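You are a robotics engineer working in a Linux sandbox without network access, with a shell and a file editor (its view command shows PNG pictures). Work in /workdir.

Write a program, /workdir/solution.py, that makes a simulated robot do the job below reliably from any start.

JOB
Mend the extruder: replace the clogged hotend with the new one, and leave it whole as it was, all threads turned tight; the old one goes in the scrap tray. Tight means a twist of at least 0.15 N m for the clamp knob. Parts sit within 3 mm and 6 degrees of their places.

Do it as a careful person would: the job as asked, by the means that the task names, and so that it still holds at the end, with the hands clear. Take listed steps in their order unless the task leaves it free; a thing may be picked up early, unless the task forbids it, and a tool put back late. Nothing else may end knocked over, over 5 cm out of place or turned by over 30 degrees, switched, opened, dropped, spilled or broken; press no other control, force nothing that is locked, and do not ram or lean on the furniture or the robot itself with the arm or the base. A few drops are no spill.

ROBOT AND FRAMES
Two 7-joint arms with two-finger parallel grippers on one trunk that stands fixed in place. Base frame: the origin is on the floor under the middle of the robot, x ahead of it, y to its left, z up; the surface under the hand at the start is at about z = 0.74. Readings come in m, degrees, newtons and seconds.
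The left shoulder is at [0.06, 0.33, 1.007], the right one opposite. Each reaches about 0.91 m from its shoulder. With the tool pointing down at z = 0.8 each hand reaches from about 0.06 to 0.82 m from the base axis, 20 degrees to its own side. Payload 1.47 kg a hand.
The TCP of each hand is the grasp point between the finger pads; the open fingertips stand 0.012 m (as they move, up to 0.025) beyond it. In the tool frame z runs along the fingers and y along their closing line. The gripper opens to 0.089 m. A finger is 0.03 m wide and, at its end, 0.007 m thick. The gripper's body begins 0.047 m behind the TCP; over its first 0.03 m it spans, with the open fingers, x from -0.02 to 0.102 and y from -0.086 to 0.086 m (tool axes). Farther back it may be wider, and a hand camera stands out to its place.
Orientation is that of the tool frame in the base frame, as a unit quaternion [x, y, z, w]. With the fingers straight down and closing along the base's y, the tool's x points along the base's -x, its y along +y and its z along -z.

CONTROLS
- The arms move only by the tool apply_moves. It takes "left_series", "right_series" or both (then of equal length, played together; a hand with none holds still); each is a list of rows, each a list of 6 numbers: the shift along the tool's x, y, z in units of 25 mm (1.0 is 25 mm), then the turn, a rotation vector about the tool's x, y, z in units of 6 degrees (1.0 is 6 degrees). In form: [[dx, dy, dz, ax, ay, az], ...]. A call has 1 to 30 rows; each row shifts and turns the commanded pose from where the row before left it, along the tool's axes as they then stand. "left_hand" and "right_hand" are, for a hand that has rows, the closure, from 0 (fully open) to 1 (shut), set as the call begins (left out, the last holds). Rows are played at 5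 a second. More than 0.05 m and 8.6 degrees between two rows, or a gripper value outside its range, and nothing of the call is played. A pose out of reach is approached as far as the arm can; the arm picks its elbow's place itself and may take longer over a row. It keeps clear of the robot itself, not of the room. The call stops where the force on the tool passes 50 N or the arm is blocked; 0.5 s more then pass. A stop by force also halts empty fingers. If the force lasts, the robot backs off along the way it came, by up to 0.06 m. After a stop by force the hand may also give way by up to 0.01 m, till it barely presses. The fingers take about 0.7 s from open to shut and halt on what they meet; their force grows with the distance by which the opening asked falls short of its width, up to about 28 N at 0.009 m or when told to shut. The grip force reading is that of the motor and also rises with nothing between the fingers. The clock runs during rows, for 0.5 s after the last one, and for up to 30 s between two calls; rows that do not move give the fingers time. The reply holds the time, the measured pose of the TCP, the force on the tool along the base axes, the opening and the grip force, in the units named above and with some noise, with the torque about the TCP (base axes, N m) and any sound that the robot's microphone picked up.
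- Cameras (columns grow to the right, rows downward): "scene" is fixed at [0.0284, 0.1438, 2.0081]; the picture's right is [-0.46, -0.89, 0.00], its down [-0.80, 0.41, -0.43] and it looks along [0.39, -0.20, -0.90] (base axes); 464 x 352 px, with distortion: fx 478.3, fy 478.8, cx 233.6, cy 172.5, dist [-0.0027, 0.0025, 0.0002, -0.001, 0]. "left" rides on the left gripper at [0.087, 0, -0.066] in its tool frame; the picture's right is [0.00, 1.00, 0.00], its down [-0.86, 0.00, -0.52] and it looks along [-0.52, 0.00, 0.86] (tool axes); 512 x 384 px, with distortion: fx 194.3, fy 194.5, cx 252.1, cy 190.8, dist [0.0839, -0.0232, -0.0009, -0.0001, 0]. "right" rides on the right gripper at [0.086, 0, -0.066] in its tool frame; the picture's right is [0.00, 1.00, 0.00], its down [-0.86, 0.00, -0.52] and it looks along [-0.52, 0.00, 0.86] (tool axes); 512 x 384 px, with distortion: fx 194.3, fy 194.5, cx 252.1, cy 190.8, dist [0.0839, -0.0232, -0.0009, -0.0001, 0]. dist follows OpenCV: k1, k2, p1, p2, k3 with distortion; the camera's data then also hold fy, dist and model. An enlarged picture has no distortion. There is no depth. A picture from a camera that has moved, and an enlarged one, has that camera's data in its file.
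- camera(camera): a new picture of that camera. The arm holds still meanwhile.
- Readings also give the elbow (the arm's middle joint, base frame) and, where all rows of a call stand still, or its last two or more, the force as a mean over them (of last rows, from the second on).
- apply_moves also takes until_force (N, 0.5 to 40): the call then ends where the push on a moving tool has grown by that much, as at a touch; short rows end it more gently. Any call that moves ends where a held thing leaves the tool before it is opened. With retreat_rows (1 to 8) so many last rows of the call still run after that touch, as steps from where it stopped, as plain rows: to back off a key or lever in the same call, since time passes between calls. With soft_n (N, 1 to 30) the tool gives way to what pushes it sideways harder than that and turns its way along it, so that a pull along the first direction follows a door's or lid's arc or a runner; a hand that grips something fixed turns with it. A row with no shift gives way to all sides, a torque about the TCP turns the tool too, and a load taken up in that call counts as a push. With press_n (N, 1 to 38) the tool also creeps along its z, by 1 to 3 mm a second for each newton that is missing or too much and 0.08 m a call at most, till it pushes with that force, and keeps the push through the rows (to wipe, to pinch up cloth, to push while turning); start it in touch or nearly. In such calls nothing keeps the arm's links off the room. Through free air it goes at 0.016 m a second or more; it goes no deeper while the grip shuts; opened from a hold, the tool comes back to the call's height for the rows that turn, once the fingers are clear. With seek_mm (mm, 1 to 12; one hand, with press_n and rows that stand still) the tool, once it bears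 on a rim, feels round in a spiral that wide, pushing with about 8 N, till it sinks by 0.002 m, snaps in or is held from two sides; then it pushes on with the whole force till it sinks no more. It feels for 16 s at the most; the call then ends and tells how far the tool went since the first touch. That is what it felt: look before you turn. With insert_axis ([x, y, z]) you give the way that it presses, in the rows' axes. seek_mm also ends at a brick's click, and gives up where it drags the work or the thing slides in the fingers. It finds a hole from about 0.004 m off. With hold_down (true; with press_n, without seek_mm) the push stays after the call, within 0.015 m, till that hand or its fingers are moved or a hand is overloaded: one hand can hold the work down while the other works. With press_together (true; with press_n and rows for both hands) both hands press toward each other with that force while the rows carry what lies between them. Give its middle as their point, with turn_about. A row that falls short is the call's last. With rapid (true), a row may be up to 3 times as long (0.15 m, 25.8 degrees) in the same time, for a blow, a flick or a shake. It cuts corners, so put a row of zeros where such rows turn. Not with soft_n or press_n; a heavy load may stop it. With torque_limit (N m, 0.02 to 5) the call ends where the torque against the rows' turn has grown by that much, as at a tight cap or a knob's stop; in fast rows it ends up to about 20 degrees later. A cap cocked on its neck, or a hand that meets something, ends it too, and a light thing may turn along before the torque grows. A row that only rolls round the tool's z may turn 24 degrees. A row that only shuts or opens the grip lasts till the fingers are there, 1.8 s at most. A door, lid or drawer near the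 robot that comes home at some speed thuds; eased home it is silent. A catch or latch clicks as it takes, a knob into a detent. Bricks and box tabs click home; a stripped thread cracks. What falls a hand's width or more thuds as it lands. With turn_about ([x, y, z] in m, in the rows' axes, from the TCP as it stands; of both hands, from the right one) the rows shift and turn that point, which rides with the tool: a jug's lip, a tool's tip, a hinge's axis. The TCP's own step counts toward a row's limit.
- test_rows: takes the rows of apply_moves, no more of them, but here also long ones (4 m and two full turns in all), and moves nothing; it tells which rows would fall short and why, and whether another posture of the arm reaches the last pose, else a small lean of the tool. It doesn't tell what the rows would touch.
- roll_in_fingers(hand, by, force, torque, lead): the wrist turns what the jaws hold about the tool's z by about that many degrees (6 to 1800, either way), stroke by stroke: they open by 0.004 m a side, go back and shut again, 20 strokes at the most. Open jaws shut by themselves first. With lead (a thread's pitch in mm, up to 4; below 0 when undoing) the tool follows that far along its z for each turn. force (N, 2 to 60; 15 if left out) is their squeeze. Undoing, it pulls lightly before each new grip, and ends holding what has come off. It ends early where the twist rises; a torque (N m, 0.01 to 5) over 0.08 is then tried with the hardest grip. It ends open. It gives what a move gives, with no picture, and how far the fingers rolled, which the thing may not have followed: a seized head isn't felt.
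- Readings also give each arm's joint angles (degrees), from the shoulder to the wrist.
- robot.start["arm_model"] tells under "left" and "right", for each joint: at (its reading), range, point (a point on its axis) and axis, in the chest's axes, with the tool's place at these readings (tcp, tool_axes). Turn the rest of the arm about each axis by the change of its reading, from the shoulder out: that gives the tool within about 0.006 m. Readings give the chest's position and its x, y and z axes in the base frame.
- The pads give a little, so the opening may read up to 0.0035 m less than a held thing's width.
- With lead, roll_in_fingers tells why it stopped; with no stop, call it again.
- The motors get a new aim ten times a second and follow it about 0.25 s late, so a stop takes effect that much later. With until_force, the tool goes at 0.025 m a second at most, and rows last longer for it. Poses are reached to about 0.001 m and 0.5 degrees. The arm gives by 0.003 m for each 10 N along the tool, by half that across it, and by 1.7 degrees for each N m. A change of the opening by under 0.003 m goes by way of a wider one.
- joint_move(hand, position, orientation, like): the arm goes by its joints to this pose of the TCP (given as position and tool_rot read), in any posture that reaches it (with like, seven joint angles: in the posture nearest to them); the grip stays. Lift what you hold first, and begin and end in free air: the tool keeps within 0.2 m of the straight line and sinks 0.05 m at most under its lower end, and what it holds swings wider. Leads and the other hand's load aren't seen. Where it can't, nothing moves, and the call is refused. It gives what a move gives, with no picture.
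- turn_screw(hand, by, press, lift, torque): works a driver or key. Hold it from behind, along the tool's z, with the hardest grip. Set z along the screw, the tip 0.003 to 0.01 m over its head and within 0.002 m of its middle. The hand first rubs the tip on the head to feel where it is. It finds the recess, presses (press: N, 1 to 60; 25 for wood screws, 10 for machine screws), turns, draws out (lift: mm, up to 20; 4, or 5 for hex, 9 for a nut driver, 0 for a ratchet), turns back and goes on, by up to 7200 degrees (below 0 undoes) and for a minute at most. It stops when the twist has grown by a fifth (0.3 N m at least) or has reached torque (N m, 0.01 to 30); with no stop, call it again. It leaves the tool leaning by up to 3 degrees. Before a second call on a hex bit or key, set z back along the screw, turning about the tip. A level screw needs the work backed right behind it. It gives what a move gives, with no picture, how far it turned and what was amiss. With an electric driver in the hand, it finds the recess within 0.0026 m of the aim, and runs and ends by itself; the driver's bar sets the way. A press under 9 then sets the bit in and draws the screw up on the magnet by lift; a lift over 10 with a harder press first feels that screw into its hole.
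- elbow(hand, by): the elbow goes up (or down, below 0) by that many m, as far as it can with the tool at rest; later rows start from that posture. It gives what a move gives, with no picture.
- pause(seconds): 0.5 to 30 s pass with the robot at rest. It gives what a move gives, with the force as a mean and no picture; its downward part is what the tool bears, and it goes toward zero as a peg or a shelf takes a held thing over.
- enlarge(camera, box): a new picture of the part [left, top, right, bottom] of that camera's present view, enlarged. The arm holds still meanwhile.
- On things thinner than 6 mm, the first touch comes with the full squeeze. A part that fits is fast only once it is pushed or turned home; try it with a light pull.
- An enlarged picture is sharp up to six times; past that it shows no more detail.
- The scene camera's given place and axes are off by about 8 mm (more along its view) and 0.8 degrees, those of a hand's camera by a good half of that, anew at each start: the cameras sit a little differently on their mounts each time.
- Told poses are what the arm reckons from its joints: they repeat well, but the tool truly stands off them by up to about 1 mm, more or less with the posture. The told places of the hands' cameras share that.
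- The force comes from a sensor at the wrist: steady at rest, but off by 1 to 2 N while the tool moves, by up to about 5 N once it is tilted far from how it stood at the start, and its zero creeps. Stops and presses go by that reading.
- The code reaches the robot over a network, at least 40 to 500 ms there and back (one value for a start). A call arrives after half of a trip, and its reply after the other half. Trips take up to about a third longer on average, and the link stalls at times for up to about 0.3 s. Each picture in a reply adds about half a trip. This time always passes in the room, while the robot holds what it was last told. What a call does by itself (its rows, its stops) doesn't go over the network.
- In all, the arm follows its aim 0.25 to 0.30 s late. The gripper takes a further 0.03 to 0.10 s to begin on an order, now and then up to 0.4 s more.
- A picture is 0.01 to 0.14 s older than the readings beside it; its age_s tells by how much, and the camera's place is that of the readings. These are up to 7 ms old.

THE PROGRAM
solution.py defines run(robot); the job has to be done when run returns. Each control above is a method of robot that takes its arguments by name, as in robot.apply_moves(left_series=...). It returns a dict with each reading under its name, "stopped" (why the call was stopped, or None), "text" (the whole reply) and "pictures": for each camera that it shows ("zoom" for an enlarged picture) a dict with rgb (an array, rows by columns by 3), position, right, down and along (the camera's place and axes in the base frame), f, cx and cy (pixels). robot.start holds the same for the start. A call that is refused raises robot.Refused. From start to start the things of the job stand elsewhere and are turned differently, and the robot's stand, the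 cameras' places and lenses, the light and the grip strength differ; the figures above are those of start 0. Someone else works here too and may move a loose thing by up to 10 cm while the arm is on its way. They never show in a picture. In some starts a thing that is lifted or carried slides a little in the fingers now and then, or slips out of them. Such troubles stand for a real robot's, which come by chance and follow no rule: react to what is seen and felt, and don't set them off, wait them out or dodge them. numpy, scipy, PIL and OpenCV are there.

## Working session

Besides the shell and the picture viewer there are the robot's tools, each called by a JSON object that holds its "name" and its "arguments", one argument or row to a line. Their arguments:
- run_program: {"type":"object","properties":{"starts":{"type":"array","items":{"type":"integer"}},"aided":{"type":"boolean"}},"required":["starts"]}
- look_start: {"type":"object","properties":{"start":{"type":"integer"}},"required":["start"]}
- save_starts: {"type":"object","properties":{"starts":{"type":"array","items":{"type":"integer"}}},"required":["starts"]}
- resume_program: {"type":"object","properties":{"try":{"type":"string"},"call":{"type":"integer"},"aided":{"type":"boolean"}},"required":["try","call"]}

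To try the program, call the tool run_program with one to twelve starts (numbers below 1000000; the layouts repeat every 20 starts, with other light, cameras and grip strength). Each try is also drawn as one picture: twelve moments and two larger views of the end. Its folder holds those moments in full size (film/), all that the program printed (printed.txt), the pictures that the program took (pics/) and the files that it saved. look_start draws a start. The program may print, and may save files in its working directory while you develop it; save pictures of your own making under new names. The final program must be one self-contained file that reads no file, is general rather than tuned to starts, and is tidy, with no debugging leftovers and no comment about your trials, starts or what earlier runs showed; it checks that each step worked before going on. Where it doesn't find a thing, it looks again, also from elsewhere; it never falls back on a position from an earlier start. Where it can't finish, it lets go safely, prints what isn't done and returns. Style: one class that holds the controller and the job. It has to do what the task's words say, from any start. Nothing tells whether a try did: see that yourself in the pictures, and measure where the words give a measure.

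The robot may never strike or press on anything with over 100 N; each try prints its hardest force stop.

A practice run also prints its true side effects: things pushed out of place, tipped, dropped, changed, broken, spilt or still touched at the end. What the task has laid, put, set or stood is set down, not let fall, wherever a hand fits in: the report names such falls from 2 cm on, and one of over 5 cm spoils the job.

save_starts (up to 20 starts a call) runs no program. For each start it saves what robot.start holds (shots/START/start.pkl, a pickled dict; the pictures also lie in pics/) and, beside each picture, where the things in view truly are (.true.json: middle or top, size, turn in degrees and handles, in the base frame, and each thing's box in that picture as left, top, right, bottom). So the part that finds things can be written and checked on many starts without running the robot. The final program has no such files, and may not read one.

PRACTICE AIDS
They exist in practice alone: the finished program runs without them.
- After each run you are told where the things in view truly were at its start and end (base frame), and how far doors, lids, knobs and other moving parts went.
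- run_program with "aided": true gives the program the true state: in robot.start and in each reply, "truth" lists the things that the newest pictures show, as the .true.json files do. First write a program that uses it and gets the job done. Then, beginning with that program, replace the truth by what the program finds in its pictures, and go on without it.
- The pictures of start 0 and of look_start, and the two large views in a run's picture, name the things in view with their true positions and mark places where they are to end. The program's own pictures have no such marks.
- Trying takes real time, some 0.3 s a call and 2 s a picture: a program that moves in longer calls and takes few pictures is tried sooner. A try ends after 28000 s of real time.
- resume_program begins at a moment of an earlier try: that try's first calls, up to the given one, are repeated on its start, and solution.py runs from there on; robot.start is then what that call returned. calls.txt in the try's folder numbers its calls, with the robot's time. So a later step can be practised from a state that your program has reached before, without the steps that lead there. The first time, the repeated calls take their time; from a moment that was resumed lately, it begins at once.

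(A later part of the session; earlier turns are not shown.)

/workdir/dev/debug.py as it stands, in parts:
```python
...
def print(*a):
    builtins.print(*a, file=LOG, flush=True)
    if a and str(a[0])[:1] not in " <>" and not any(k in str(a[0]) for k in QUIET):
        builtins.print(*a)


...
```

View /workdir/dev/tmp.png

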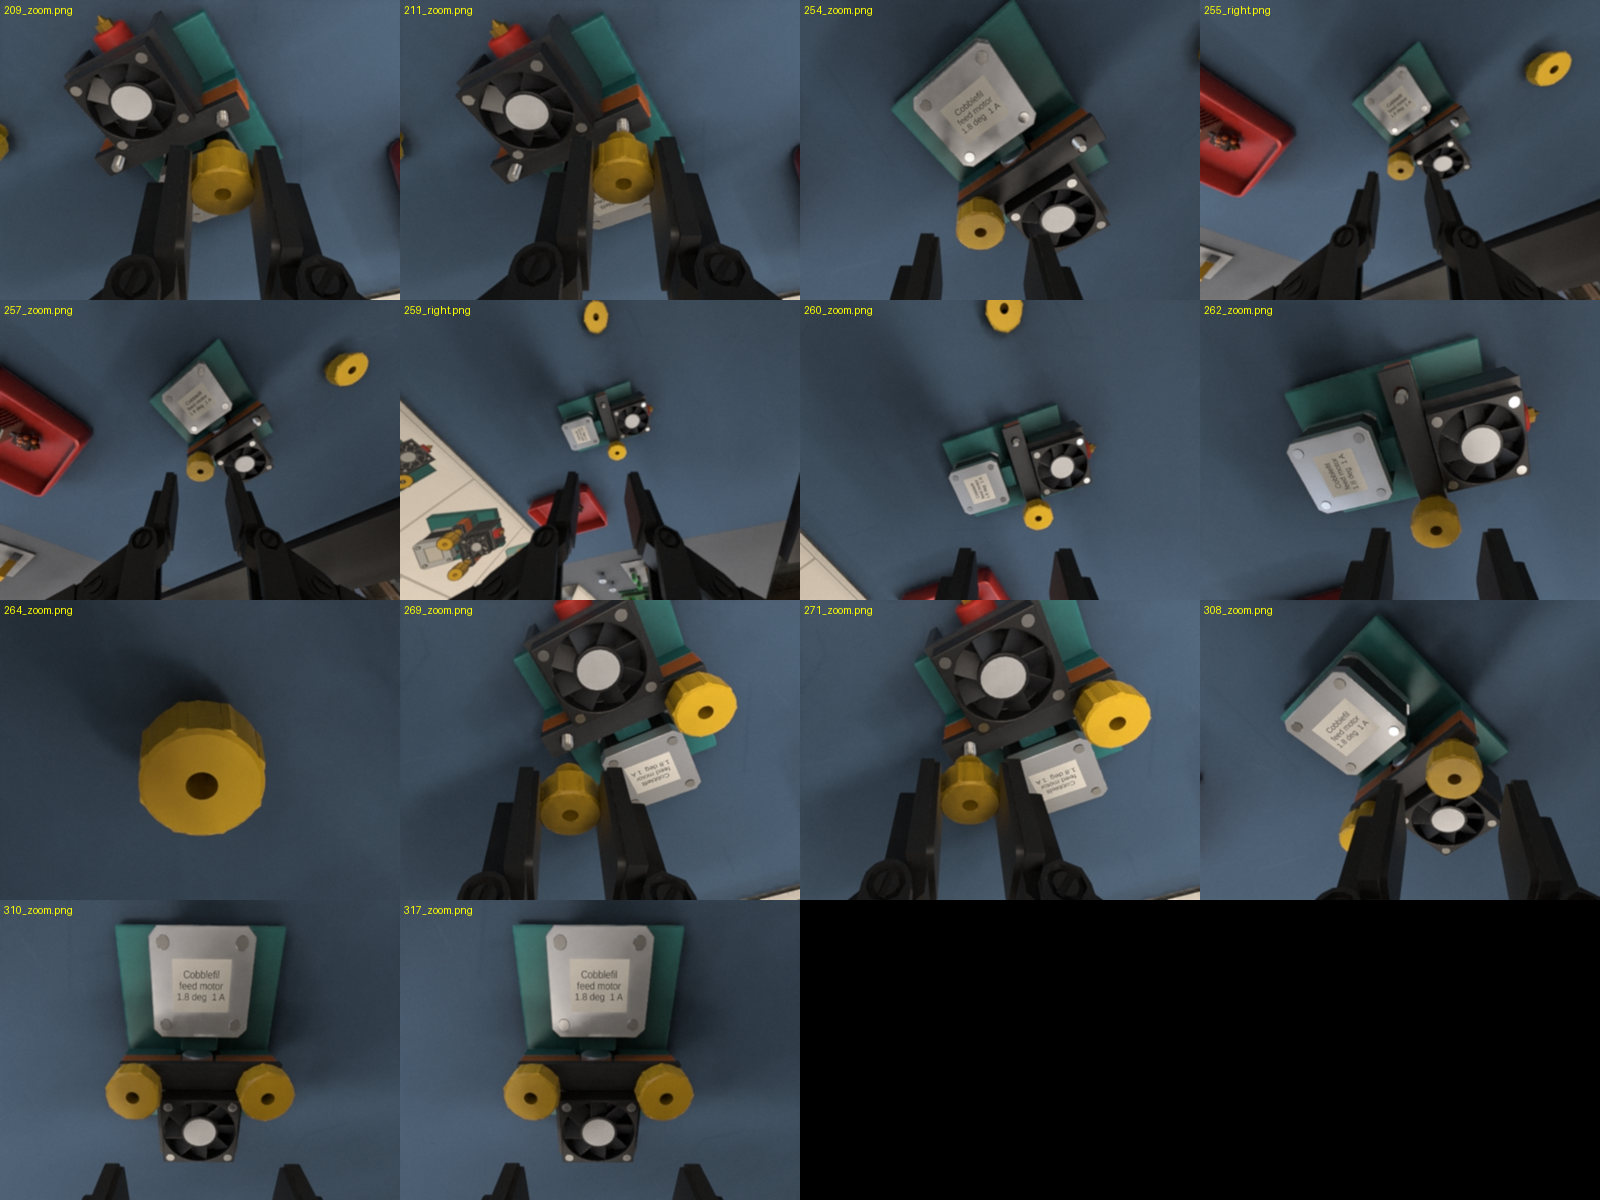

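{"name": "run_program", "arguments": {
  "starts": [87,88,89,90,91,92,93,94,95,96,97,98]
}}

```text
start 87: the program ran to its end; ended at 639 s after 284 calls; force stops 0; side effects: none; picture: runs/030_start87/film.png
truly, at the start (base frame, m): extruder body middle [0.623, -0.154, 0.761], turned -27.0 degrees; new hotend middle [0.666, 0.0, 0.751], turned 166.0 degrees; hotend clamp middle [0.618, -0.165, 0.765], turned -27.0 degrees; fan shroud middle [0.608, -0.185, 0.766], turned -27.0 degrees; clamp knob middle [0.592, -0.152, 0.787], turned -27.0 degrees; clamp knob middle [0.644, -0.178, 0.787], turned -27.0 degrees; clogged hotend middle [0.605, -0.19, 0.759], turned -27.0 degrees; scrap top [0.575, 0.18, 0.744], turned -90.0 degrees; scrap tray middle [0.575, 0.18, 0.754], turned -90.0 degrees; plug-in relay middle [0.566, 0.325, 0.764], turned -90.0 degrees; blade fuse middle [0.566, 0.37, 0.759], turned -90.0 degrees; terminal plug middle [0.614, 0.344, 0.759], turned -90.0 degrees; parts stand middle [0.59, 0.37, 0.748], turned -90.0 degrees; blade fuse middle [0.566, 0.415, 0.759], turned -90.0 degrees; terminal plug middle [0.614, 0.396, 0.759], turned -90.0 degrees; thumb nut middle [0.711, 0.34, 0.751], turned 90.0 degrees
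truly, at the end (base frame, m): extruder body middle [0.622, -0.154, 0.761], turned -27.0 degrees; new hotend middle [0.604, -0.189, 0.759], turned -28.0 degrees; hotend clamp middle [0.617, -0.165, 0.765], turned -27.0 degrees; fan shroud middle [0.608, -0.184, 0.766], turned -27.0 degrees; clamp knob middle [0.591, -0.152, 0.787], turned 134.0 degrees; clamp knob middle [0.643, -0.178, 0.787], turned -77.0 degrees; clogged hotend middle [0.573, 0.176, 0.755], turned -22.0 degrees; scrap top [0.575, 0.18, 0.744], turned -90.0 degrees; leaflet middle [0.811, -0.038, 0.873], turned -90.0 degrees; blade fuse middle [0.566, 0.415, 0.759], turned -90.0 degrees; blade fuse middle [0.566, 0.37, 0.759], turned -90.0 degrees; plug-in relay middle [0.566, 0.325, 0.764], turned -90.0 degrees; terminal plug middle [0.614, 0.396, 0.759], turned -90.0 degrees; parts stand middle [0.59, 0.37, 0.748], turned -90.0 degrees; terminal plug middle [0.614, 0.344, 0.759], turned -90.0 degrees; scrap tray middle [0.575, 0.18, 0.754], turned -90.0 degrees
The left knob bears a twist of 0.21 N m.
The right knob bears a twist of 0.20 N m.
The extruder is mended, and the old hotend lies in the scrap tray.

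start 88: the program ran to its end; ended at 717 s after 291 calls; force stops 0; side effects: none; picture: runs/030_start88/film.png
truly, at the start (base frame, m): extruder body middle [0.684, -0.086, 0.761], turned -109.0 degrees; new hotend middle [0.555, -0.057, 0.751], turned 130.0 degrees; hotend clamp middle [0.672, -0.082, 0.765], turned -109.0 degrees; fan shroud middle [0.652, -0.075, 0.766], turned -109.0 degrees; clamp knob middle [0.682, -0.054, 0.787], turned -109.0 degrees; clamp knob middle [0.663, -0.109, 0.787], turned -109.0 degrees; clogged hotend middle [0.647, -0.073, 0.759], turned -109.0 degrees; scrap top [0.622, 0.107, 0.744], turned 131.0 degrees; plug-in relay middle [0.566, 0.275, 0.764], turned -90.0 degrees; blade fuse middle [0.566, 0.32, 0.759], turned -90.0 degrees; terminal plug middle [0.614, 0.294, 0.759], turned -90.0 degrees; blade fuse middle [0.566, 0.365, 0.759], turned -90.0 degrees; parts stand middle [0.59, 0.32, 0.748], turned -90.0 degrees; scrap tray middle [0.622, 0.107, 0.754], turned 131.0 degrees; terminal plug middle [0.614, 0.346, 0.759], turned -90.0 degrees; thumb nut middle [0.711, 0.29, 0.751], turned 90.0 degrees
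truly, at the end (base frame, m): extruder body middle [0.684, -0.087, 0.761], turned -108.0 degrees; new hotend middle [0.646, -0.075, 0.759], turned -108.0 degrees; hotend clamp middle [0.673, -0.083, 0.765], turned -108.0 degrees; fan shroud middle [0.652, -0.076, 0.766], turned -108.0 degrees; clamp knob middle [0.681, -0.055, 0.787], turned 147.0 degrees; clamp knob middle [0.663, -0.11, 0.787], turned -157.0 degrees; clogged hotend middle [0.619, 0.105, 0.755], turned -75.0 degrees; scrap top [0.622, 0.107, 0.744], turned 131.0 degrees; scrap tray middle [0.622, 0.107, 0.754], turned 131.0 degrees; leaflet middle [0.883, -0.066, 0.873], turned -83.0 degrees; blade fuse middle [0.566, 0.365, 0.759], turned -90.0 degrees; blade fuse middle [0.566, 0.32, 0.759], turned -90.0 degrees; plug-in relay middle [0.566, 0.275, 0.764], turned -90.0 degrees; terminal plug middle [0.614, 0.294, 0.759], turned -90.0 degrees; terminal plug middle [0.614, 0.346, 0.759], turned -90.0 degrees; thumb nut middle [0.711, 0.29, 0.751], turned 90.0 degrees
The left knob bears a twist of 0.21 N m.
The right knob bears a twist of 0.20 N m.
The extruder is mended, and the old hotend lies in the scrap tray.

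start 89: the program ran to its end; ended at 682 s after 295 calls; force stops 0; side effects: none; picture: runs/030_start89/film.png
truly, at the start (base frame, m): extruder body middle [0.719, -0.132, 0.761], turned -89.0 degrees; new hotend middle [0.661, 0.019, 0.751], turned 148.0 degrees; hotend clamp middle [0.707, -0.133, 0.765], turned -89.0 degrees; fan shroud middle [0.685, -0.133, 0.766], turned -89.0 degrees; clamp knob middle [0.706, -0.104, 0.787], turned -89.0 degrees; clamp knob middle [0.707, -0.162, 0.787], turned -89.0 degrees; clogged hotend middle [0.679, -0.133, 0.759], turned -89.0 degrees; scrap top [0.675, 0.18, 0.744], turned -90.0 degrees; scrap tray middle [0.675, 0.18, 0.754], turned -90.0 degrees; plug-in relay middle [0.666, 0.325, 0.764], turned -90.0 degrees; blade fuse middle [0.666, 0.37, 0.759], turned -90.0 degrees; terminal plug middle [0.714, 0.344, 0.759], turned -90.0 degrees; blade fuse middle [0.666, 0.415, 0.759], turned -90.0 degrees; parts stand middle [0.69, 0.37, 0.748], turned -90.0 degrees; terminal plug middle [0.714, 0.396, 0.759], turned -90.0 degrees
truly, at the end (base frame, m): extruder body middle [0.72, -0.134, 0.761], turned -89.0 degrees; new hotend middle [0.68, -0.135, 0.759], turned -89.0 degrees; hotend clamp middle [0.707, -0.133, 0.765], turned -89.0 degrees; fan shroud middle [0.686, -0.133, 0.766], turned -89.0 degrees; clamp knob middle [0.707, -0.105, 0.787], turned 131.0 degrees; clamp knob middle [0.708, -0.163, 0.787], turned -155.0 degrees; clogged hotend middle [0.673, 0.178, 0.755], turned -39.0 degrees; scrap top [0.675, 0.18, 0.744], turned -90.0 degrees; leaflet middle [0.958, 0.035, 0.873], turned -73.0 degrees; scrap tray middle [0.675, 0.18, 0.754], turned -90.0 degrees; blade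 fuse middle [0.666, 0.415, 0.759], turned -90.0 degrees; blade fuse middle [0.666, 0.37, 0.759], turned -90.0 degrees; plug-in relay middle [0.666, 0.325, 0.764], turned -90.0 degrees
The left knob bears a twist of 0.21 N m.
The right knob bears a twist of 0.21 N m.
The extruder is mended, and the old hotend lies in the scrap tray.

start 90: the program ran to its end; ended at 685 s after 269 calls; force stops 0; side effects: none; picture: runs/030_start90/film.png
truly, at the start (base frame, m): extruder body middle [0.55, -0.281, 0.761], turned -99.0 degrees; new hotend middle [0.406, -0.17, 0.751], turned 48.0 degrees; hotend clamp middle [0.538, -0.279, 0.765], turned -99.0 degrees; fan shroud middle [0.516, -0.276, 0.766], turned -99.0 degrees; clamp knob middle [0.542, -0.25, 0.787], turned -99.0 degrees; clamp knob middle [0.533, -0.308, 0.787], turned -99.0 degrees; clogged hotend middle [0.511, -0.275, 0.759], turned -99.0 degrees; scrap top [0.572, -0.065, 0.744], turned 54.0 degrees; plug-in relay middle [0.516, 0.175, 0.764], turned -90.0 degrees; scrap tray middle [0.572, -0.065, 0.754], turned 54.0 degrees; terminal plug middle [0.564, 0.194, 0.759], turned -90.0 degrees; blade fuse middle [0.516, 0.22, 0.759], turned -90.0 degrees; parts stand middle [0.54, 0.22, 0.748], turned -90.0 degrees; terminal plug middle [0.564, 0.246, 0.759], turned -90.0 degrees; blade fuse middle [0.516, 0.265, 0.759], turned -90.0 degrees; thumb nut middle [0.661, 0.19, 0.751], turned 90.0 degrees
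truly, at the end (base frame, m): extruder body middle [0.55, -0.281, 0.761], turned -100.0 degrees; new hotend middle [0.511, -0.274, 0.759], turned -100.0 degrees; hotend clamp middle [0.538, -0.279, 0.765], turned -99.0 degrees; fan shroud middle [0.517, -0.276, 0.766], turned -99.0 degrees; clamp knob middle [0.542, -0.25, 0.787], turned 110.0 degrees; clamp knob middle [0.532, -0.307, 0.787], turned -85.0 degrees; clogged hotend middle [0.577, -0.067, 0.755], turned -79.0 degrees; scrap top [0.572, -0.065, 0.744], turned 54.0 degrees; scrap tray middle [0.572, -0.065, 0.754], turned 54.0 degrees; leaflet middle [0.812, -0.108, 0.873], turned -102.0 degrees; blade fuse middle [0.516, 0.265, 0.759], turned -90.0 degrees; blade fuse middle [0.516, 0.22, 0.759], turned -90.0 degrees; terminal plug middle [0.564, 0.246, 0.759], turned -90.0 degrees; plug-in relay middle [0.516, 0.175, 0.764], turned -90.0 degrees; parts stand middle [0.54, 0.22, 0.748], turned -90.0 degrees; terminal plug middle [0.564, 0.194, 0.759], turned -90.0 degrees
The left knob bears a twist of 0.20 N m.
The right knob bears a twist of 0.20 N m.
The extruder is mended, and the old hotend lies in the scrap tray.

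start 91: the program ran to its end; ended at 688 s after 312 calls; force stops 0; side effects: none; picture: runs/030_start91/film.png
truly, at the start (base frame, m): extruder body middle [0.593, -0.252, 0.761], turned -7.0 degrees; new hotend middle [0.689, -0.229, 0.751], turned 89.0 degrees; hotend clamp middle [0.591, -0.264, 0.765], turned -7.0 degrees; fan shroud middle [0.589, -0.286, 0.766], turned -7.0 degrees; clamp knob middle [0.563, -0.261, 0.787], turned -7.0 degrees; clamp knob middle [0.62, -0.268, 0.787], turned -7.0 degrees; clogged hotend middle [0.588, -0.291, 0.759], turned -7.0 degrees; scrap top [0.606, -0.014, 0.744], turned 125.0 degrees; scrap tray middle [0.606, -0.014, 0.754], turned 125.0 degrees; plug-in relay middle [0.566, 0.175, 0.764], turned -90.0 degrees; blade fuse middle [0.566, 0.22, 0.759], turned -90.0 degrees; terminal plug middle [0.614, 0.194, 0.759], turned -90.0 degrees; parts stand middle [0.59, 0.22, 0.748], turned -90.0 degrees; blade fuse middle [0.566, 0.265, 0.759], turned -90.0 degrees; terminal plug middle [0.614, 0.246, 0.759], turned -90.0 degrees; thumb nut middle [0.711, 0.19, 0.751], turned 90.0 degrees
truly, at the end (base frame, m): extruder body middle [0.593, -0.251, 0.761], turned -7.0 degrees; new hotend middle [0.587, -0.29, 0.759], turned -7.0 degrees; hotend clamp middle [0.592, -0.264, 0.765], turned -6.0 degrees; fan shroud middle [0.589, -0.286, 0.766], turned -6.0 degrees; clamp knob middle [0.562, -0.26, 0.787], turned 122.0 degrees; clamp knob middle [0.62, -0.268, 0.787], turned -8.0 degrees; clogged hotend middle [0.606, -0.02, 0.755], turned 28.0 degrees; scrap top [0.606, -0.014, 0.744], turned 125.0 degrees; leaflet middle [0.881, -0.286, 0.873], turned -80.0 degrees; scrap tray middle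 [0.606, -0.014, 0.754], turned 125.0 degrees; blade fuse middle [0.566, 0.265, 0.759], turned -90.0 degrees; blade fuse middle [0.566, 0.22, 0.759], turned -90.0 degrees; terminal plug middle [0.614, 0.246, 0.759], turned -90.0 degrees; plug-in relay middle [0.566, 0.175, 0.764], turned -90.0 degrees; parts stand middle [0.59, 0.22, 0.748], turned -90.0 degrees
The new hotend has slid in the fingers.
The left knob bears a twist of 0.21 N m.
The right knob is not where it was expected.
The right knob bears a twist of 0.21 N m.
The extruder is mended, and the old hotend lies in the scrap tray.

start 92: the program ran to its end; ended at 631 s after 273 calls; force stops 0; side effects: none; picture: runs/030_start92/film.png
truly, at the start (base frame, m): extruder body middle [0.651, -0.197, 0.761], turned -72.0 degrees; new hotend middle [0.522, -0.132, 0.751], turned 174.0 degrees; hotend clamp middle [0.64, -0.201, 0.765], turned -72.0 degrees; fan shroud middle [0.619, -0.207, 0.766], turned -72.0 degrees; clamp knob middle [0.631, -0.173, 0.787], turned -72.0 degrees; clamp knob middle [0.648, -0.229, 0.787], turned -72.0 degrees; clogged hotend middle [0.614, -0.209, 0.759], turned -72.0 degrees; scrap top [0.625, 0.08, 0.744], turned -90.0 degrees; plug-in relay middle [0.616, 0.225, 0.764], turned -90.0 degrees; scrap tray middle [0.625, 0.08, 0.754], turned -90.0 degrees; blade fuse middle [0.616, 0.27, 0.759], turned -90.0 degrees
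truly, at the end (base frame, m): extruder body middle [0.651, -0.196, 0.761], turned -73.0 degrees; new hotend middle [0.613, -0.207, 0.759], turned -73.0 degrees; hotend clamp middle [0.639, -0.199, 0.765], turned -73.0 degrees; fan shroud middle [0.619, -0.206, 0.766], turned -73.0 degrees; clamp knob middle [0.631, -0.172, 0.787], turned 133.0 degrees; clamp knob middle [0.647, -0.227, 0.787], turned -130.0 degrees; clogged hotend middle [0.623, 0.083, 0.755], turned -155.0 degrees; scrap top [0.625, 0.08, 0.744], turned -90.0 degrees; scrap tray middle [0.625, 0.08, 0.754], turned -90.0 degrees; leaflet middle [0.963, -0.063, 0.873], turned -89.0 degrees; blade fuse middle [0.616, 0.315, 0.759], turned -90.0 degrees; blade fuse middle [0.616, 0.27, 0.759], turned -90.0 degrees; plug-in relay middle [0.616, 0.225, 0.764], turned -90.0 degrees; terminal plug middle [0.664, 0.296, 0.759], turned -90.0 degrees; parts stand middle [0.64, 0.27, 0.748], turned -90.0 degrees
The left knob bears a twist of 0.20 N m.
The right knob bears a twist of 0.22 N m.
The extruder is mended, and the old hotend lies in the scrap tray.

start 93: the program ran to its end; ended at 641 s after 281 calls; force stops 0; side effects: none; picture: runs/030_start93/film.png
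truly, at the start (base frame, m): extruder body middle [0.701, -0.083, 0.761], turned -74.0 degrees; new hotend middle [0.513, -0.061, 0.751], turned 150.0 degrees; hotend clamp middle [0.689, -0.087, 0.765], turned -74.0 degrees; fan shroud middle [0.669, -0.093, 0.766], turned -74.0 degrees; clamp knob middle [0.681, -0.059, 0.787], turned -74.0 degrees; clamp knob middle [0.697, -0.115, 0.787], turned -74.0 degrees; clogged hotend middle [0.663, -0.095, 0.759], turned -74.0 degrees; scrap top [0.625, 0.18, 0.744], turned -90.0 degrees; scrap tray middle [0.625, 0.18, 0.754], turned -90.0 degrees; plug-in relay middle [0.616, 0.325, 0.764], turned -90.0 degrees
truly, at the end (base frame, m): extruder body middle [0.701, -0.082, 0.761], turned -74.0 degrees; new hotend middle [0.663, -0.093, 0.759], turned -75.0 degrees; hotend clamp middle [0.689, -0.086, 0.765], turned -73.0 degrees; fan shroud middle [0.669, -0.092, 0.766], turned -73.0 degrees; clamp knob middle [0.681, -0.058, 0.787], turned 133.0 degrees; clamp knob middle [0.697, -0.114, 0.787], turned -148.0 degrees; clogged hotend middle [0.622, 0.177, 0.755], turned -41.0 degrees; scrap top [0.625, 0.18, 0.744], turned -90.0 degrees; leaflet middle [0.914, -0.156, 0.873], turned -91.0 degrees; scrap tray middle [0.625, 0.18, 0.754], turned -90.0 degrees; blade fuse middle [0.616, 0.415, 0.759], turned -90.0 degrees; blade fuse middle [0.616, 0.37, 0.759], turned -90.0 degrees; plug-in relay middle [0.616, 0.325, 0.764], turned -90.0 degrees; parts stand middle [0.64, 0.37, 0.748], turned -90.0 degrees; terminal plug middle [0.664, 0.396, 0.759], turned -90.0 degrees; terminal plug middle [0.664, 0.344, 0.759], turned -90.0 degrees
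The left knob bears a twist of 0.22 N m.
The right knob bears a twist of 0.20 N m.
The extruder is mended, and the old hotend lies in the scrap tray.

start 94: the program ran to its end; ended at 660 s after 263 calls; force stops 0; side effects: none; picture: runs/030_start94/film.png
truly, at the start (base frame, m): extruder body middle [0.575, -0.043, 0.761], turned -85.0 degrees; new hotend middle [0.554, 0.045, 0.751], turned -99.0 degrees; hotend clamp middle [0.562, -0.045, 0.765], turned -85.0 degrees; fan shroud middle [0.541, -0.046, 0.766], turned -85.0 degrees; clamp knob middle [0.56, -0.016, 0.787], turned -85.0 degrees; clamp knob middle [0.564, -0.073, 0.787], turned -85.0 degrees; clogged hotend middle [0.535, -0.047, 0.759], turned -85.0 degrees; scrap top [0.471, 0.152, 0.744], turned -99.0 degrees; scrap tray middle [0.471, 0.152, 0.754], turned -99.0 degrees; plug-in relay middle [0.516, 0.325, 0.764], turned -90.0 degrees; blade fuse middle [0.516, 0.37, 0.759], turned -90.0 degrees; terminal plug middle [0.564, 0.344, 0.759], turned -90.0 degrees; blade fuse middle [0.516, 0.415, 0.759], turned -90.0 degrees; parts stand middle [0.54, 0.37, 0.748], turned -90.0 degrees; terminal plug middle [0.564, 0.396, 0.759], turned -90.0 degrees; leaflet middle [0.808, 0.017, 0.873], turned -98.0 degrees
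truly, at the end (base frame, m): extruder body middle [0.575, -0.043, 0.761], turned -86.0 degrees; new hotend middle [0.535, -0.046, 0.759], turned -85.0 degrees; hotend clamp middle [0.562, -0.045, 0.765], turned -85.0 degrees; fan shroud middle [0.541, -0.046, 0.766], turned -85.0 degrees; clamp knob middle [0.56, -0.015, 0.787], turned 151.0 degrees; clamp knob middle [0.564, -0.073, 0.787], turned -137.0 degrees; clogged hotend middle [0.468, 0.154, 0.755], turned -66.0 degrees; scrap top [0.471, 0.152, 0.744], turned -99.0 degrees; scrap tray middle [0.471, 0.152, 0.754], turned -99.0 degrees; leaflet middle [0.808, 0.017, 0.873], turned -98.0 degrees; blade fuse middle [0.516, 0.415, 0.759], turned -90.0 degrees; blade fuse middle [0.516, 0.37, 0.759], turned -90.0 degrees; plug-in relay middle [0.516, 0.325, 0.764], turned -90.0 degrees; terminal plug middle [0.564, 0.396, 0.759], turned -90.0 degrees; parts stand middle [0.54, 0.37, 0.748], turned -90.0 degrees; terminal plug middle [0.564, 0.344, 0.759], turned -90.0 degrees
The left knob bears a twist of 0.22 N m.
The right knob bears a twist of 0.20 N m.
The extruder is mended, and the old hotend lies in the scrap tray.

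start 95: the program ran to its end; ended at 602 s after 260 calls; force stops 0; side effects: none; picture: runs/030_start95/film.png
truly, at the start (base frame, m): extruder body middle [0.623, -0.129, 0.761], turned -60.0 degrees; new hotend middle [0.481, -0.12, 0.751], turned -175.0 degrees; hotend clamp middle [0.612, -0.136, 0.765], turned -60.0 degrees; fan shroud middle [0.593, -0.147, 0.766], turned -60.0 degrees; clamp knob middle [0.597, -0.111, 0.787], turned -60.0 degrees; clamp knob middle [0.626, -0.161, 0.787], turned -60.0 degrees; clogged hotend middle [0.588, -0.149, 0.759], turned -60.0 degrees; scrap top [0.511, 0.08, 0.744], turned -158.0 degrees; scrap tray middle [0.511, 0.08, 0.754], turned -158.0 degrees; plug-in relay middle [0.516, 0.275, 0.764], turned -90.0 degrees; blade fuse middle [0.516, 0.32, 0.759], turned -90.0 degrees; terminal plug middle [0.564, 0.294, 0.759], turned -90.0 degrees; parts stand middle [0.54, 0.32, 0.748], turned -90.0 degrees; blade fuse middle [0.516, 0.365, 0.759], turned -90.0 degrees; terminal plug middle [0.564, 0.346, 0.759], turned -90.0 degrees
truly, at the end (base frame, m): extruder body middle [0.622, -0.128, 0.761], turned -61.0 degrees; new hotend middle [0.587, -0.147, 0.759], turned -61.0 degrees; hotend clamp middle [0.611, -0.134, 0.765], turned -60.0 degrees; fan shroud middle [0.593, -0.146, 0.766], turned -60.0 degrees; clamp knob middle [0.597, -0.109, 0.787], turned 151.0 degrees; clamp knob middle [0.625, -0.16, 0.787], turned -143.0 degrees; clogged hotend middle [0.51, 0.078, 0.755], turned -26.0 degrees; scrap top [0.511, 0.08, 0.744], turned -158.0 degrees; leaflet middle [0.831, -0.142, 0.873], turned -81.0 degrees; scrap tray middle [0.511, 0.08, 0.754], turned -158.0 degrees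; blade fuse middle [0.516, 0.365, 0.759], turned -90.0 degrees; blade fuse middle [0.516, 0.32, 0.759], turned -90.0 degrees; plug-in relay middle [0.516, 0.275, 0.764], turned -90.0 degrees; terminal plug middle [0.564, 0.346, 0.759], turned -90.0 degrees; parts stand middle [0.54, 0.32, 0.748], turned -90.0 degrees; terminal plug middle [0.564, 0.294, 0.759], turned -90.0 degrees
The left knob bears a twist of 0.21 N m.
The right knob bears a twist of 0.21 N m.
The extruder is mended, and the old hotend lies in the scrap tray.

start 96: the program ran to its end; ended at 639 s after 281 calls; force stops 0; side effects: none; picture: runs/030_start96/film.png
truly, at the start (base frame, m): extruder body middle [0.547, -0.111, 0.761], turned -126.0 degrees; new hotend middle [0.644, 0.045, 0.751], turned 68.0 degrees; hotend clamp middle [0.537, -0.104, 0.765], turned -126.0 degrees; fan shroud middle [0.52, -0.091, 0.766], turned -126.0 degrees; clamp knob middle [0.554, -0.08, 0.787], turned -126.0 degrees; clamp knob middle [0.52, -0.128, 0.787], turned -126.0 degrees; clogged hotend middle [0.515, -0.088, 0.759], turned -126.0 degrees; scrap top [0.519, 0.15, 0.744], turned 171.0 degrees; scrap tray middle [0.519, 0.15, 0.754], turned 171.0 degrees; plug-in relay middle [0.566, 0.325, 0.764], turned -90.0 degrees; blade fuse middle [0.566, 0.37, 0.759], turned -90.0 degrees
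truly, at the end (base frame, m): extruder body middle [0.547, -0.111, 0.761], turned -127.0 degrees; new hotend middle [0.515, -0.087, 0.759], turned -126.0 degrees; hotend clamp middle [0.537, -0.103, 0.765], turned -126.0 degrees; fan shroud middle [0.519, -0.091, 0.766], turned -126.0 degrees; clamp knob middle [0.555, -0.08, 0.787], turned 116.0 degrees; clamp knob middle [0.52, -0.126, 0.787], turned -149.0 degrees; clogged hotend middle [0.516, 0.15, 0.755], turned -103.0 degrees; scrap top [0.519, 0.15, 0.744], turned 171.0 degrees; scrap tray middle [0.519, 0.15, 0.754], turned 171.0 degrees; blade fuse middle [0.566, 0.415, 0.759], turned -90.0 degrees; blade fuse middle [0.566, 0.37, 0.759], turned -90.0 degrees; plug-in relay middle [0.566, 0.325, 0.764], turned -90.0 degrees; terminal plug middle [0.614, 0.396, 0.759], turned -90.0 degrees; parts stand middle [0.59, 0.37, 0.748], turned -90.0 degrees; terminal plug middle [0.614, 0.344, 0.759], turned -90.0 degrees; leaflet middle [0.913, -0.021, 0.873], turned -90.0 degrees
The left knob bears a twist of 0.22 N m.
The right knob bears a twist of 0.20 N m.
The extruder is mended, and the old hotend lies in the scrap tray.

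start 97: the program ran to its end; ended at 623 s after 273 calls; force stops 0; side effects: none; picture: runs/030_start97/film.png
truly, at the start (base frame, m): extruder body middle [0.52, -0.202, 0.761], turned -75.0 degrees; new hotend middle [0.617, -0.08, 0.751], turned 89.0 degrees; hotend clamp middle [0.508, -0.205, 0.765], turned -75.0 degrees; fan shroud middle [0.487, -0.211, 0.766], turned -75.0 degrees; clamp knob middle [0.5, -0.177, 0.787], turned -75.0 degrees; clamp knob middle [0.515, -0.233, 0.787], turned -75.0 degrees; clogged hotend middle [0.481, -0.212, 0.759], turned -75.0 degrees; scrap top [0.563, 0.03, 0.744], turned 152.0 degrees; scrap tray middle [0.563, 0.03, 0.754], turned 152.0 degrees; plug-in relay middle [0.516, 0.325, 0.764], turned -90.0 degrees; blade fuse middle [0.516, 0.37, 0.759], turned -90.0 degrees; terminal plug middle [0.564, 0.344, 0.759], turned -90.0 degrees
truly, at the end (base frame, m): extruder body middle [0.521, -0.202, 0.761], turned -75.0 degrees; new hotend middle [0.482, -0.212, 0.759], turned -75.0 degrees; hotend clamp middle [0.509, -0.205, 0.765], turned -75.0 degrees; fan shroud middle [0.488, -0.211, 0.766], turned -75.0 degrees; clamp knob middle [0.501, -0.177, 0.787], turned 131.0 degrees; clamp knob middle [0.516, -0.233, 0.787], turned -122.0 degrees; clogged hotend middle [0.564, 0.024, 0.755], turned -56.0 degrees; scrap top [0.563, 0.03, 0.744], turned 152.0 degrees; scrap tray middle [0.563, 0.03, 0.754], turned 152.0 degrees; leaflet middle [0.774, -0.119, 0.873], turned -92.0 degrees; plug-in relay middle [0.516, 0.325, 0.764], turned -90.0 degrees; parts stand middle [0.54, 0.37, 0.748], turned -90.0 degrees; terminal plug middle [0.564, 0.344, 0.759], turned -90.0 degrees;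 thumb nut middle [0.661, 0.34, 0.751], turned 90.0 degrees
The left knob bears a twist of 0.20 N m.
The right knob bears a twist of 0.21 N m.
The extruder is mended, and the old hotend lies in the scrap tray.

start 98: the program ran to its end; ended at 585 s after 261 calls; force stops 0; side effects: none; picture: runs/030_start98/film.png
truly, at the start (base frame, m): extruder body middle [0.693, -0.18, 0.761], turned -49.0 degrees; new hotend middle [0.709, -0.043, 0.751], turned 3.0 degrees; hotend clamp middle [0.683, -0.188, 0.765], turned -49.0 degrees; fan shroud middle [0.667, -0.202, 0.766], turned -49.0 degrees; clamp knob middle [0.664, -0.166, 0.787], turned -49.0 degrees; clamp knob middle [0.702, -0.21, 0.787], turned -49.0 degrees; clogged hotend middle [0.663, -0.206, 0.759], turned -49.0 degrees; scrap top [0.515, -0.19, 0.744], turned -19.0 degrees; scrap tray middle [0.515, -0.19, 0.754], turned -19.0 degrees; plug-in relay middle [0.566, 0.175, 0.764], turned -90.0 degrees; blade fuse middle [0.566, 0.22, 0.759], turned -90.0 degrees; terminal plug middle [0.614, 0.194, 0.759], turned -90.0 degrees; blade fuse middle [0.566, 0.265, 0.759], turned -90.0 degrees; parts stand middle [0.59, 0.22, 0.748], turned -90.0 degrees; terminal plug middle [0.614, 0.246, 0.759], turned -90.0 degrees; thumb nut middle [0.711, 0.19, 0.751], turned 90.0 degrees
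truly, at the end (base frame, m): extruder body middle [0.692, -0.179, 0.761], turned -49.0 degrees; new hotend middle [0.662, -0.205, 0.759], turned -49.0 degrees; hotend clamp middle [0.682, -0.187, 0.765], turned -49.0 degrees; fan shroud middle [0.666, -0.202, 0.766], turned -49.0 degrees; clamp knob middle [0.663, -0.165, 0.787], turned 131.0 degrees; clamp knob middle [0.701, -0.209, 0.787], turned -100.0 degrees; clogged hotend middle [0.515, -0.198, 0.755], turned -43.0 degrees; scrap top [0.515, -0.19, 0.744], turned -19.0 degrees; scrap tray middle [0.515, -0.19, 0.754], turned -19.0 degrees; leaflet middle [0.898, -0.264, 0.873], turned -84.0 degrees; blade fuse middle [0.566, 0.265, 0.759], turned -90.0 degrees; blade fuse middle [0.566, 0.22, 0.759], turned -90.0 degrees; plug-in relay middle [0.566, 0.175, 0.764], turned -90.0 degrees; terminal plug middle [0.614, 0.246, 0.759], turned -90.0 degrees; thumb nut middle [0.711, 0.19, 0.751], turned 90.0 degrees; terminal plug middle [0.614, 0.194, 0.759], turned -90.0 degrees
The left knob bears a twist of 0.20 N m.
The right knob bears a twist of 0.20 N m.
The extruder is mended, and the old hotend lies in the scrap tray.
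```

```bash
cd /workdir && cmp solution.py runs/030_start98/solution.py && cmp solution.py keep/v029final.py && echo same && python3 - <<'E'
import glob,os
from PIL import Image, ImageDraw
runs=sorted(glob.glob('/workdir/runs/029_*'))+sorted(glob.glob('/workdir/runs/030_*'))
W=Image.new('RGB',(300*6,225*4))
for i,r in enumerate(runs):
    f=sorted(glob.glob(r+'/pics/*.png'))[-1]
    im=Image.open(f).convert('RGB').resize((300,225)); ImageDraw.Draw(im).text((4,4),os.path.basename(r),fill=(255,255,0))
    W.paste(im,(300*(i%6),225*(i//6)))
W.save('/workdir/dev/ends.png')
rows=[]
for r in ('029_start75','030_start91','029_start78'):
    fs=sorted(glob.glob(f'/workdir/runs/{r}/pics/*.png'))
    ks=[i for i,f in enumerate(fs) if f.endswith('_right.png') and int(os.path.basename(f)[:3])>60]
    print(r,[os.path.basename(fs[k]) for k in ks])
    k=ks[-1] if r!='029_start78' else ks[0]
    rows.append(fs[k-2:k+4])
W=Image.new('RGB',(300*6,225*3))
for j,row in enumerate(rows):
    for i,f in enumerate(row):
        im=Image.open(f).convert('RGB').resize((300,225)); ImageDraw.Draw(im).text((4,4),f.split('/')[-3]+' '+os.path.basename(f),fill=(255,255,0))
        W.paste(im,(300*i,225*j))
W.save('/workdir/dev/tmp.png')
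E
cat runs/029_*/printed.txt runs/030_*/printed.txt | sort | uniq -c
```

```text
same
029_start75 ['251_right.png']
030_start91 ['299_right.png']
029_start78 ['149_right.png', '156_right.png']
      1 The body is not where it was expected.
     24 The extruder is mended, and the old hotend lies in the scrap tray.
      9 The left knob bears a twist of 0.20 N m.
      9 The left knob bears a twist of 0.21 N m.
      6 The left knob bears a twist of 0.22 N m.
      3 The new hotend has slid in the fingers.
      1 The new hotend is not where it was expected.
     12 The right knob bears a twist of 0.20 N m.
      9 The right knob bears a twist of 0.21 N m.
      2 The right knob bears a twist of 0.22 N m.
      1 The right knob bears a twist of 0.23 N m.
      2 The right knob is not where it was expected.
      2 The shroud has slid in the fingers.
```

View /workdir/dev/ends.png

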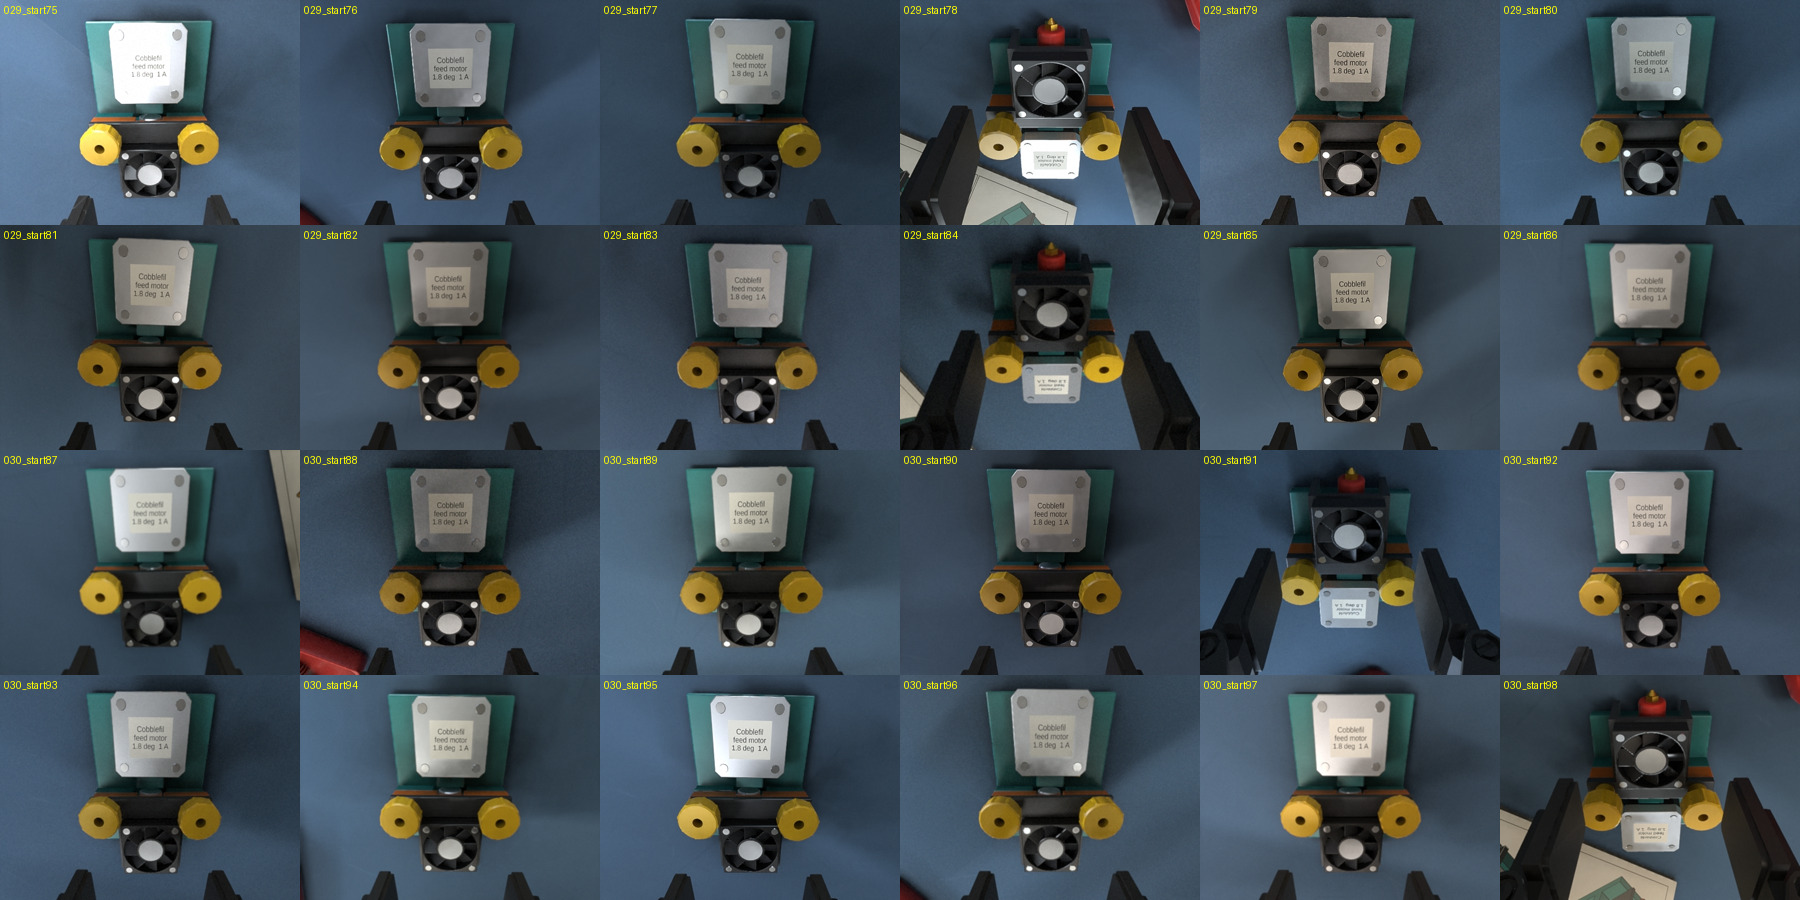

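View /workdir/dev/tmp.png

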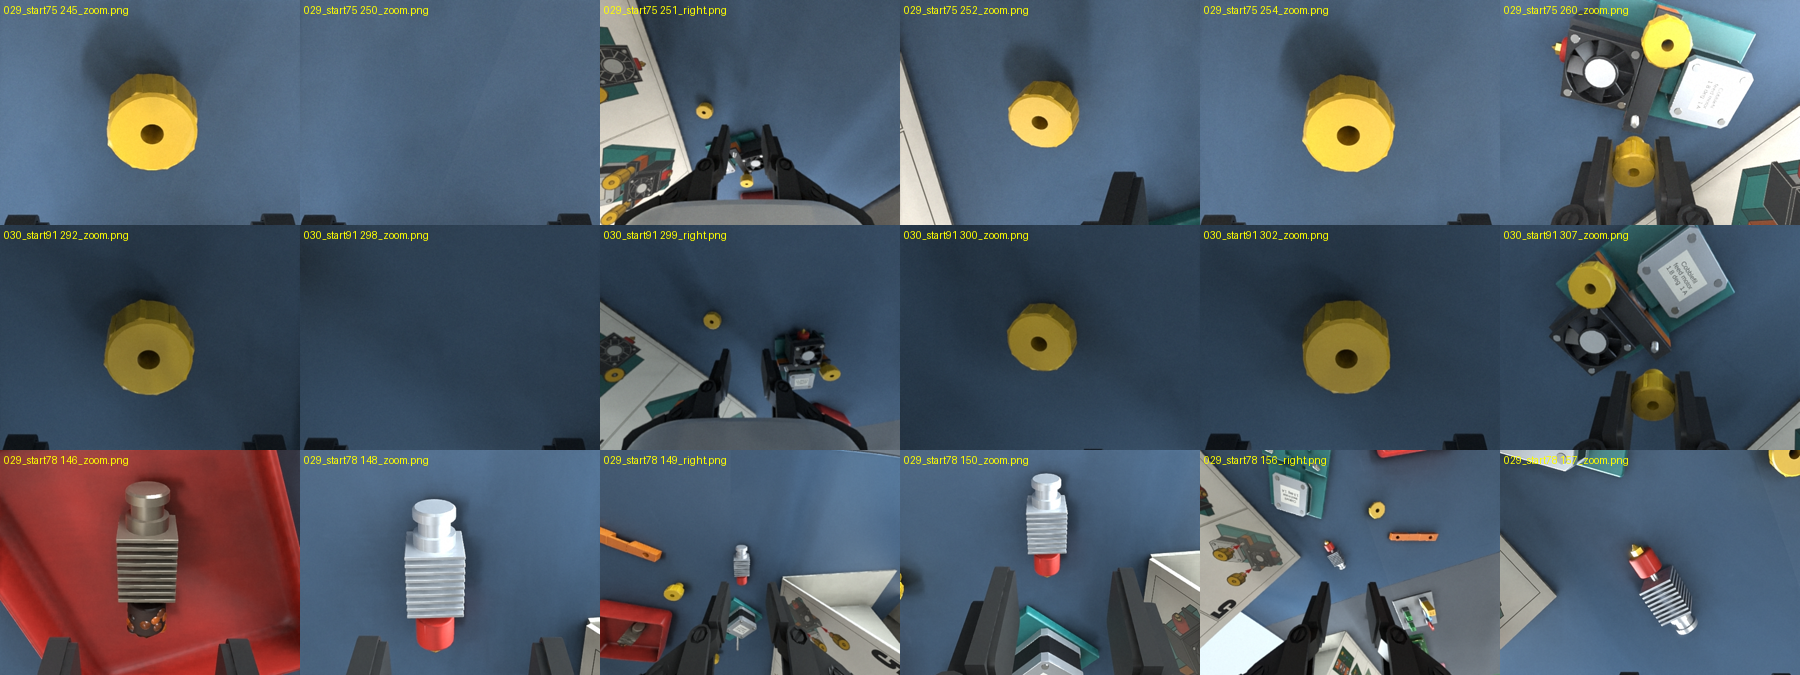

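```bash
cd /workdir/dev && cat off.py; sed -n 1,50p t21.py; cat ../runs/029_start78/pics/148_zoom.json; echo; ls ../runs/029_start78/pics | grep png | tr '\n' ' '
```

```text
import pickle,json,time,sys,glob,os
src=lambda *f:''.join(open('/workdir/dev/'+x).read() for x in f)
exec(src('p1_model.py','p2_vision.py','p3_motion.py','p4_job.py'))
_d=src('debug.py'); exec(_d[_d.index('def show'):_d.index('def instrument')])
sys.path.insert(0,'/workdir/dev')
from mont import mont
def load(path):
    d=pickle.load(open(path,'rb'))
    m=Mender.__new__(Mender); m.astray=set(); m.__dict__.update(d["state"])
    for h in m.mount: pass
    pic=dict(d['pic'],rgb=cv2.imdecode(d['png'],1))
    v=m.view_from(d['hand'],pic); v.rgb=pic['rgb']
    return m,v,d['truth']
def true_pose(truth,name):
    tn={'body':'extruder body','tray':'scrap tray','new hotend':'new hotend','old hotend':'clogged hotend','clamp':'hotend clamp','shroud':'fan shroud'}[name]
    t=[t for t in truth if t['name']==tn]
    if not t: return None
    t=t[0]; T=spin(t['yaw']+90); P=PARTS[name].shape.points
    T[:3,3]=np.array(t['centre'])-apply(T,PARTS[name].shape.middle)
    return T
def err(name,T,true):
    if true is None: return 'no truth'
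    per=PARTS[name].turns; mid=PARTS[name].shape.middle
    ya=(np.degrees(np.arctan2(T[1,0],T[0,0])-np.arctan2(true[1,0],true[0,0]))+per/2)%per-per/2
    return f'{norm((apply(T,mid)-apply(true,mid))[:2])*1000:3.0f}mm{ya:4.0f}'
from off import *
import re
from multiprocessing import Pool
def one(f):
    log=open(f).read(); out=[]
    steps=re.split(r'> bring ',log)[1:]
    for s in steps:
        k=re.match(r'(new hotend|clamp|shroud) seat',s)
        if not k or '< is_at True' not in s: continue
        name=k[1]
        shorts=re.findall(r'< lower (\S+)',s)
        n=re.findall(r'fit\S* body #(\d+)',s)[-1]
        p=glob.glob(f'{f[:-8]}/v{int(n):03d}?.pkl')
        if not p or not shorts: continue
        try:
            m,v,truth=load(p[0]); m.refit('body',v); m.on_seat(name,v)
        except Exception as e: continue
        T=m.places[name][1]; pts=PARTS[name].shape.points
        d=apply(T,pts)-pts
        out.append((name,f[14:-8],float(shorts[-1])*1000,norm(d,axis=1).max()*1000,d[:,2].max()*1000,np.ptp(d[:,2])*1000,*(offset(T)/UNITS)))
    return out
fs=sorted(glob.glob('/workdir/runs/01[3-9]*/log.txt')+glob.glob('/workdir/runs/02*/log.txt'))
with Pool(4) as P: rows=sum(P.map(one,fs),[])
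np.set_printoptions(linewidth=200,suppress=True)
print('short maxd maxz ptpz | x y z rx ry rz')
for name in ('new hotend','clamp','shroud'):
    R=[r for r in rows if r[0]==name and not (r[1]=='024_start13')]; A=np.array([r[2:] for r in R])
    print(name,len(R)); 
    for t,a in (('mean',A.mean(0)),('std',A.std(0)),('min',A.min(0)),('max',A.max(0))): print('  ',t,np.round(a,2))
    for r in sorted(R,key=lambda r:-r[5])[:3]: print('     ',r[1],np.round(r[2:],2))
print([np.round(r[2:],2) for r in rows if r[1]=='024_start13'])
{"position": [0.7032, 0.0493, 0.9038], "right": [0.9955, 0.0633, 0.07], "down": [0.0206, -0.8694, 0.4938], "along": [0.092, -0.4901, -0.8668], "f": 733.7, "cx": 269.1, "cy": 191.0, "age_s": 0.027}
000_left.png 000_right.png 000_scene.png 001_right.png 002_zoom.png 003_left.png 004_zoom.png 005_left.png 006_zoom.png 013_zoom.png 014_right.png 016_zoom.png 017_right.png 020_zoom.png 021_right.png 023_zoom.png 024_right.png 027_zoom.png 061_zoom.png 066_zoom.png 068_zoom.png 101_zoom.png 105_zoom.png 107_zoom.png 113_zoom.png 118_zoom.png 120_zoom.png 126_zoom.png 130_zoom.png 132_zoom.png 138_zoom.png 140_zoom.png 141_zoom.png 146_zoom.png 148_zoom.png 149_right.png 150_zoom.png 156_right.png 157_zoom.png 159_zoom.png 165_zoom.png 167_zoom.png 169_zoom.png 174_zoom.png 179_zoom.png 181_zoom.png 186_zoom.png 188_zoom.png 193_zoom.png 196_zoom.png 200_zoom.png 202_zoom.png 208_zoom.png 210_zoom.png 214_zoom.png 220_zoom.png 222_zoom.png 226_zoom.png 232_zoom.png 234_zoom.png 238_zoom.png 240_zoom.png 245_zoom.png 248_zoom.png 295_zoom.png 297_zoom.png 303_zoom.png 305_zoom.png 345_zoom.png 347_zoom.png 353_zoom.png 
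```

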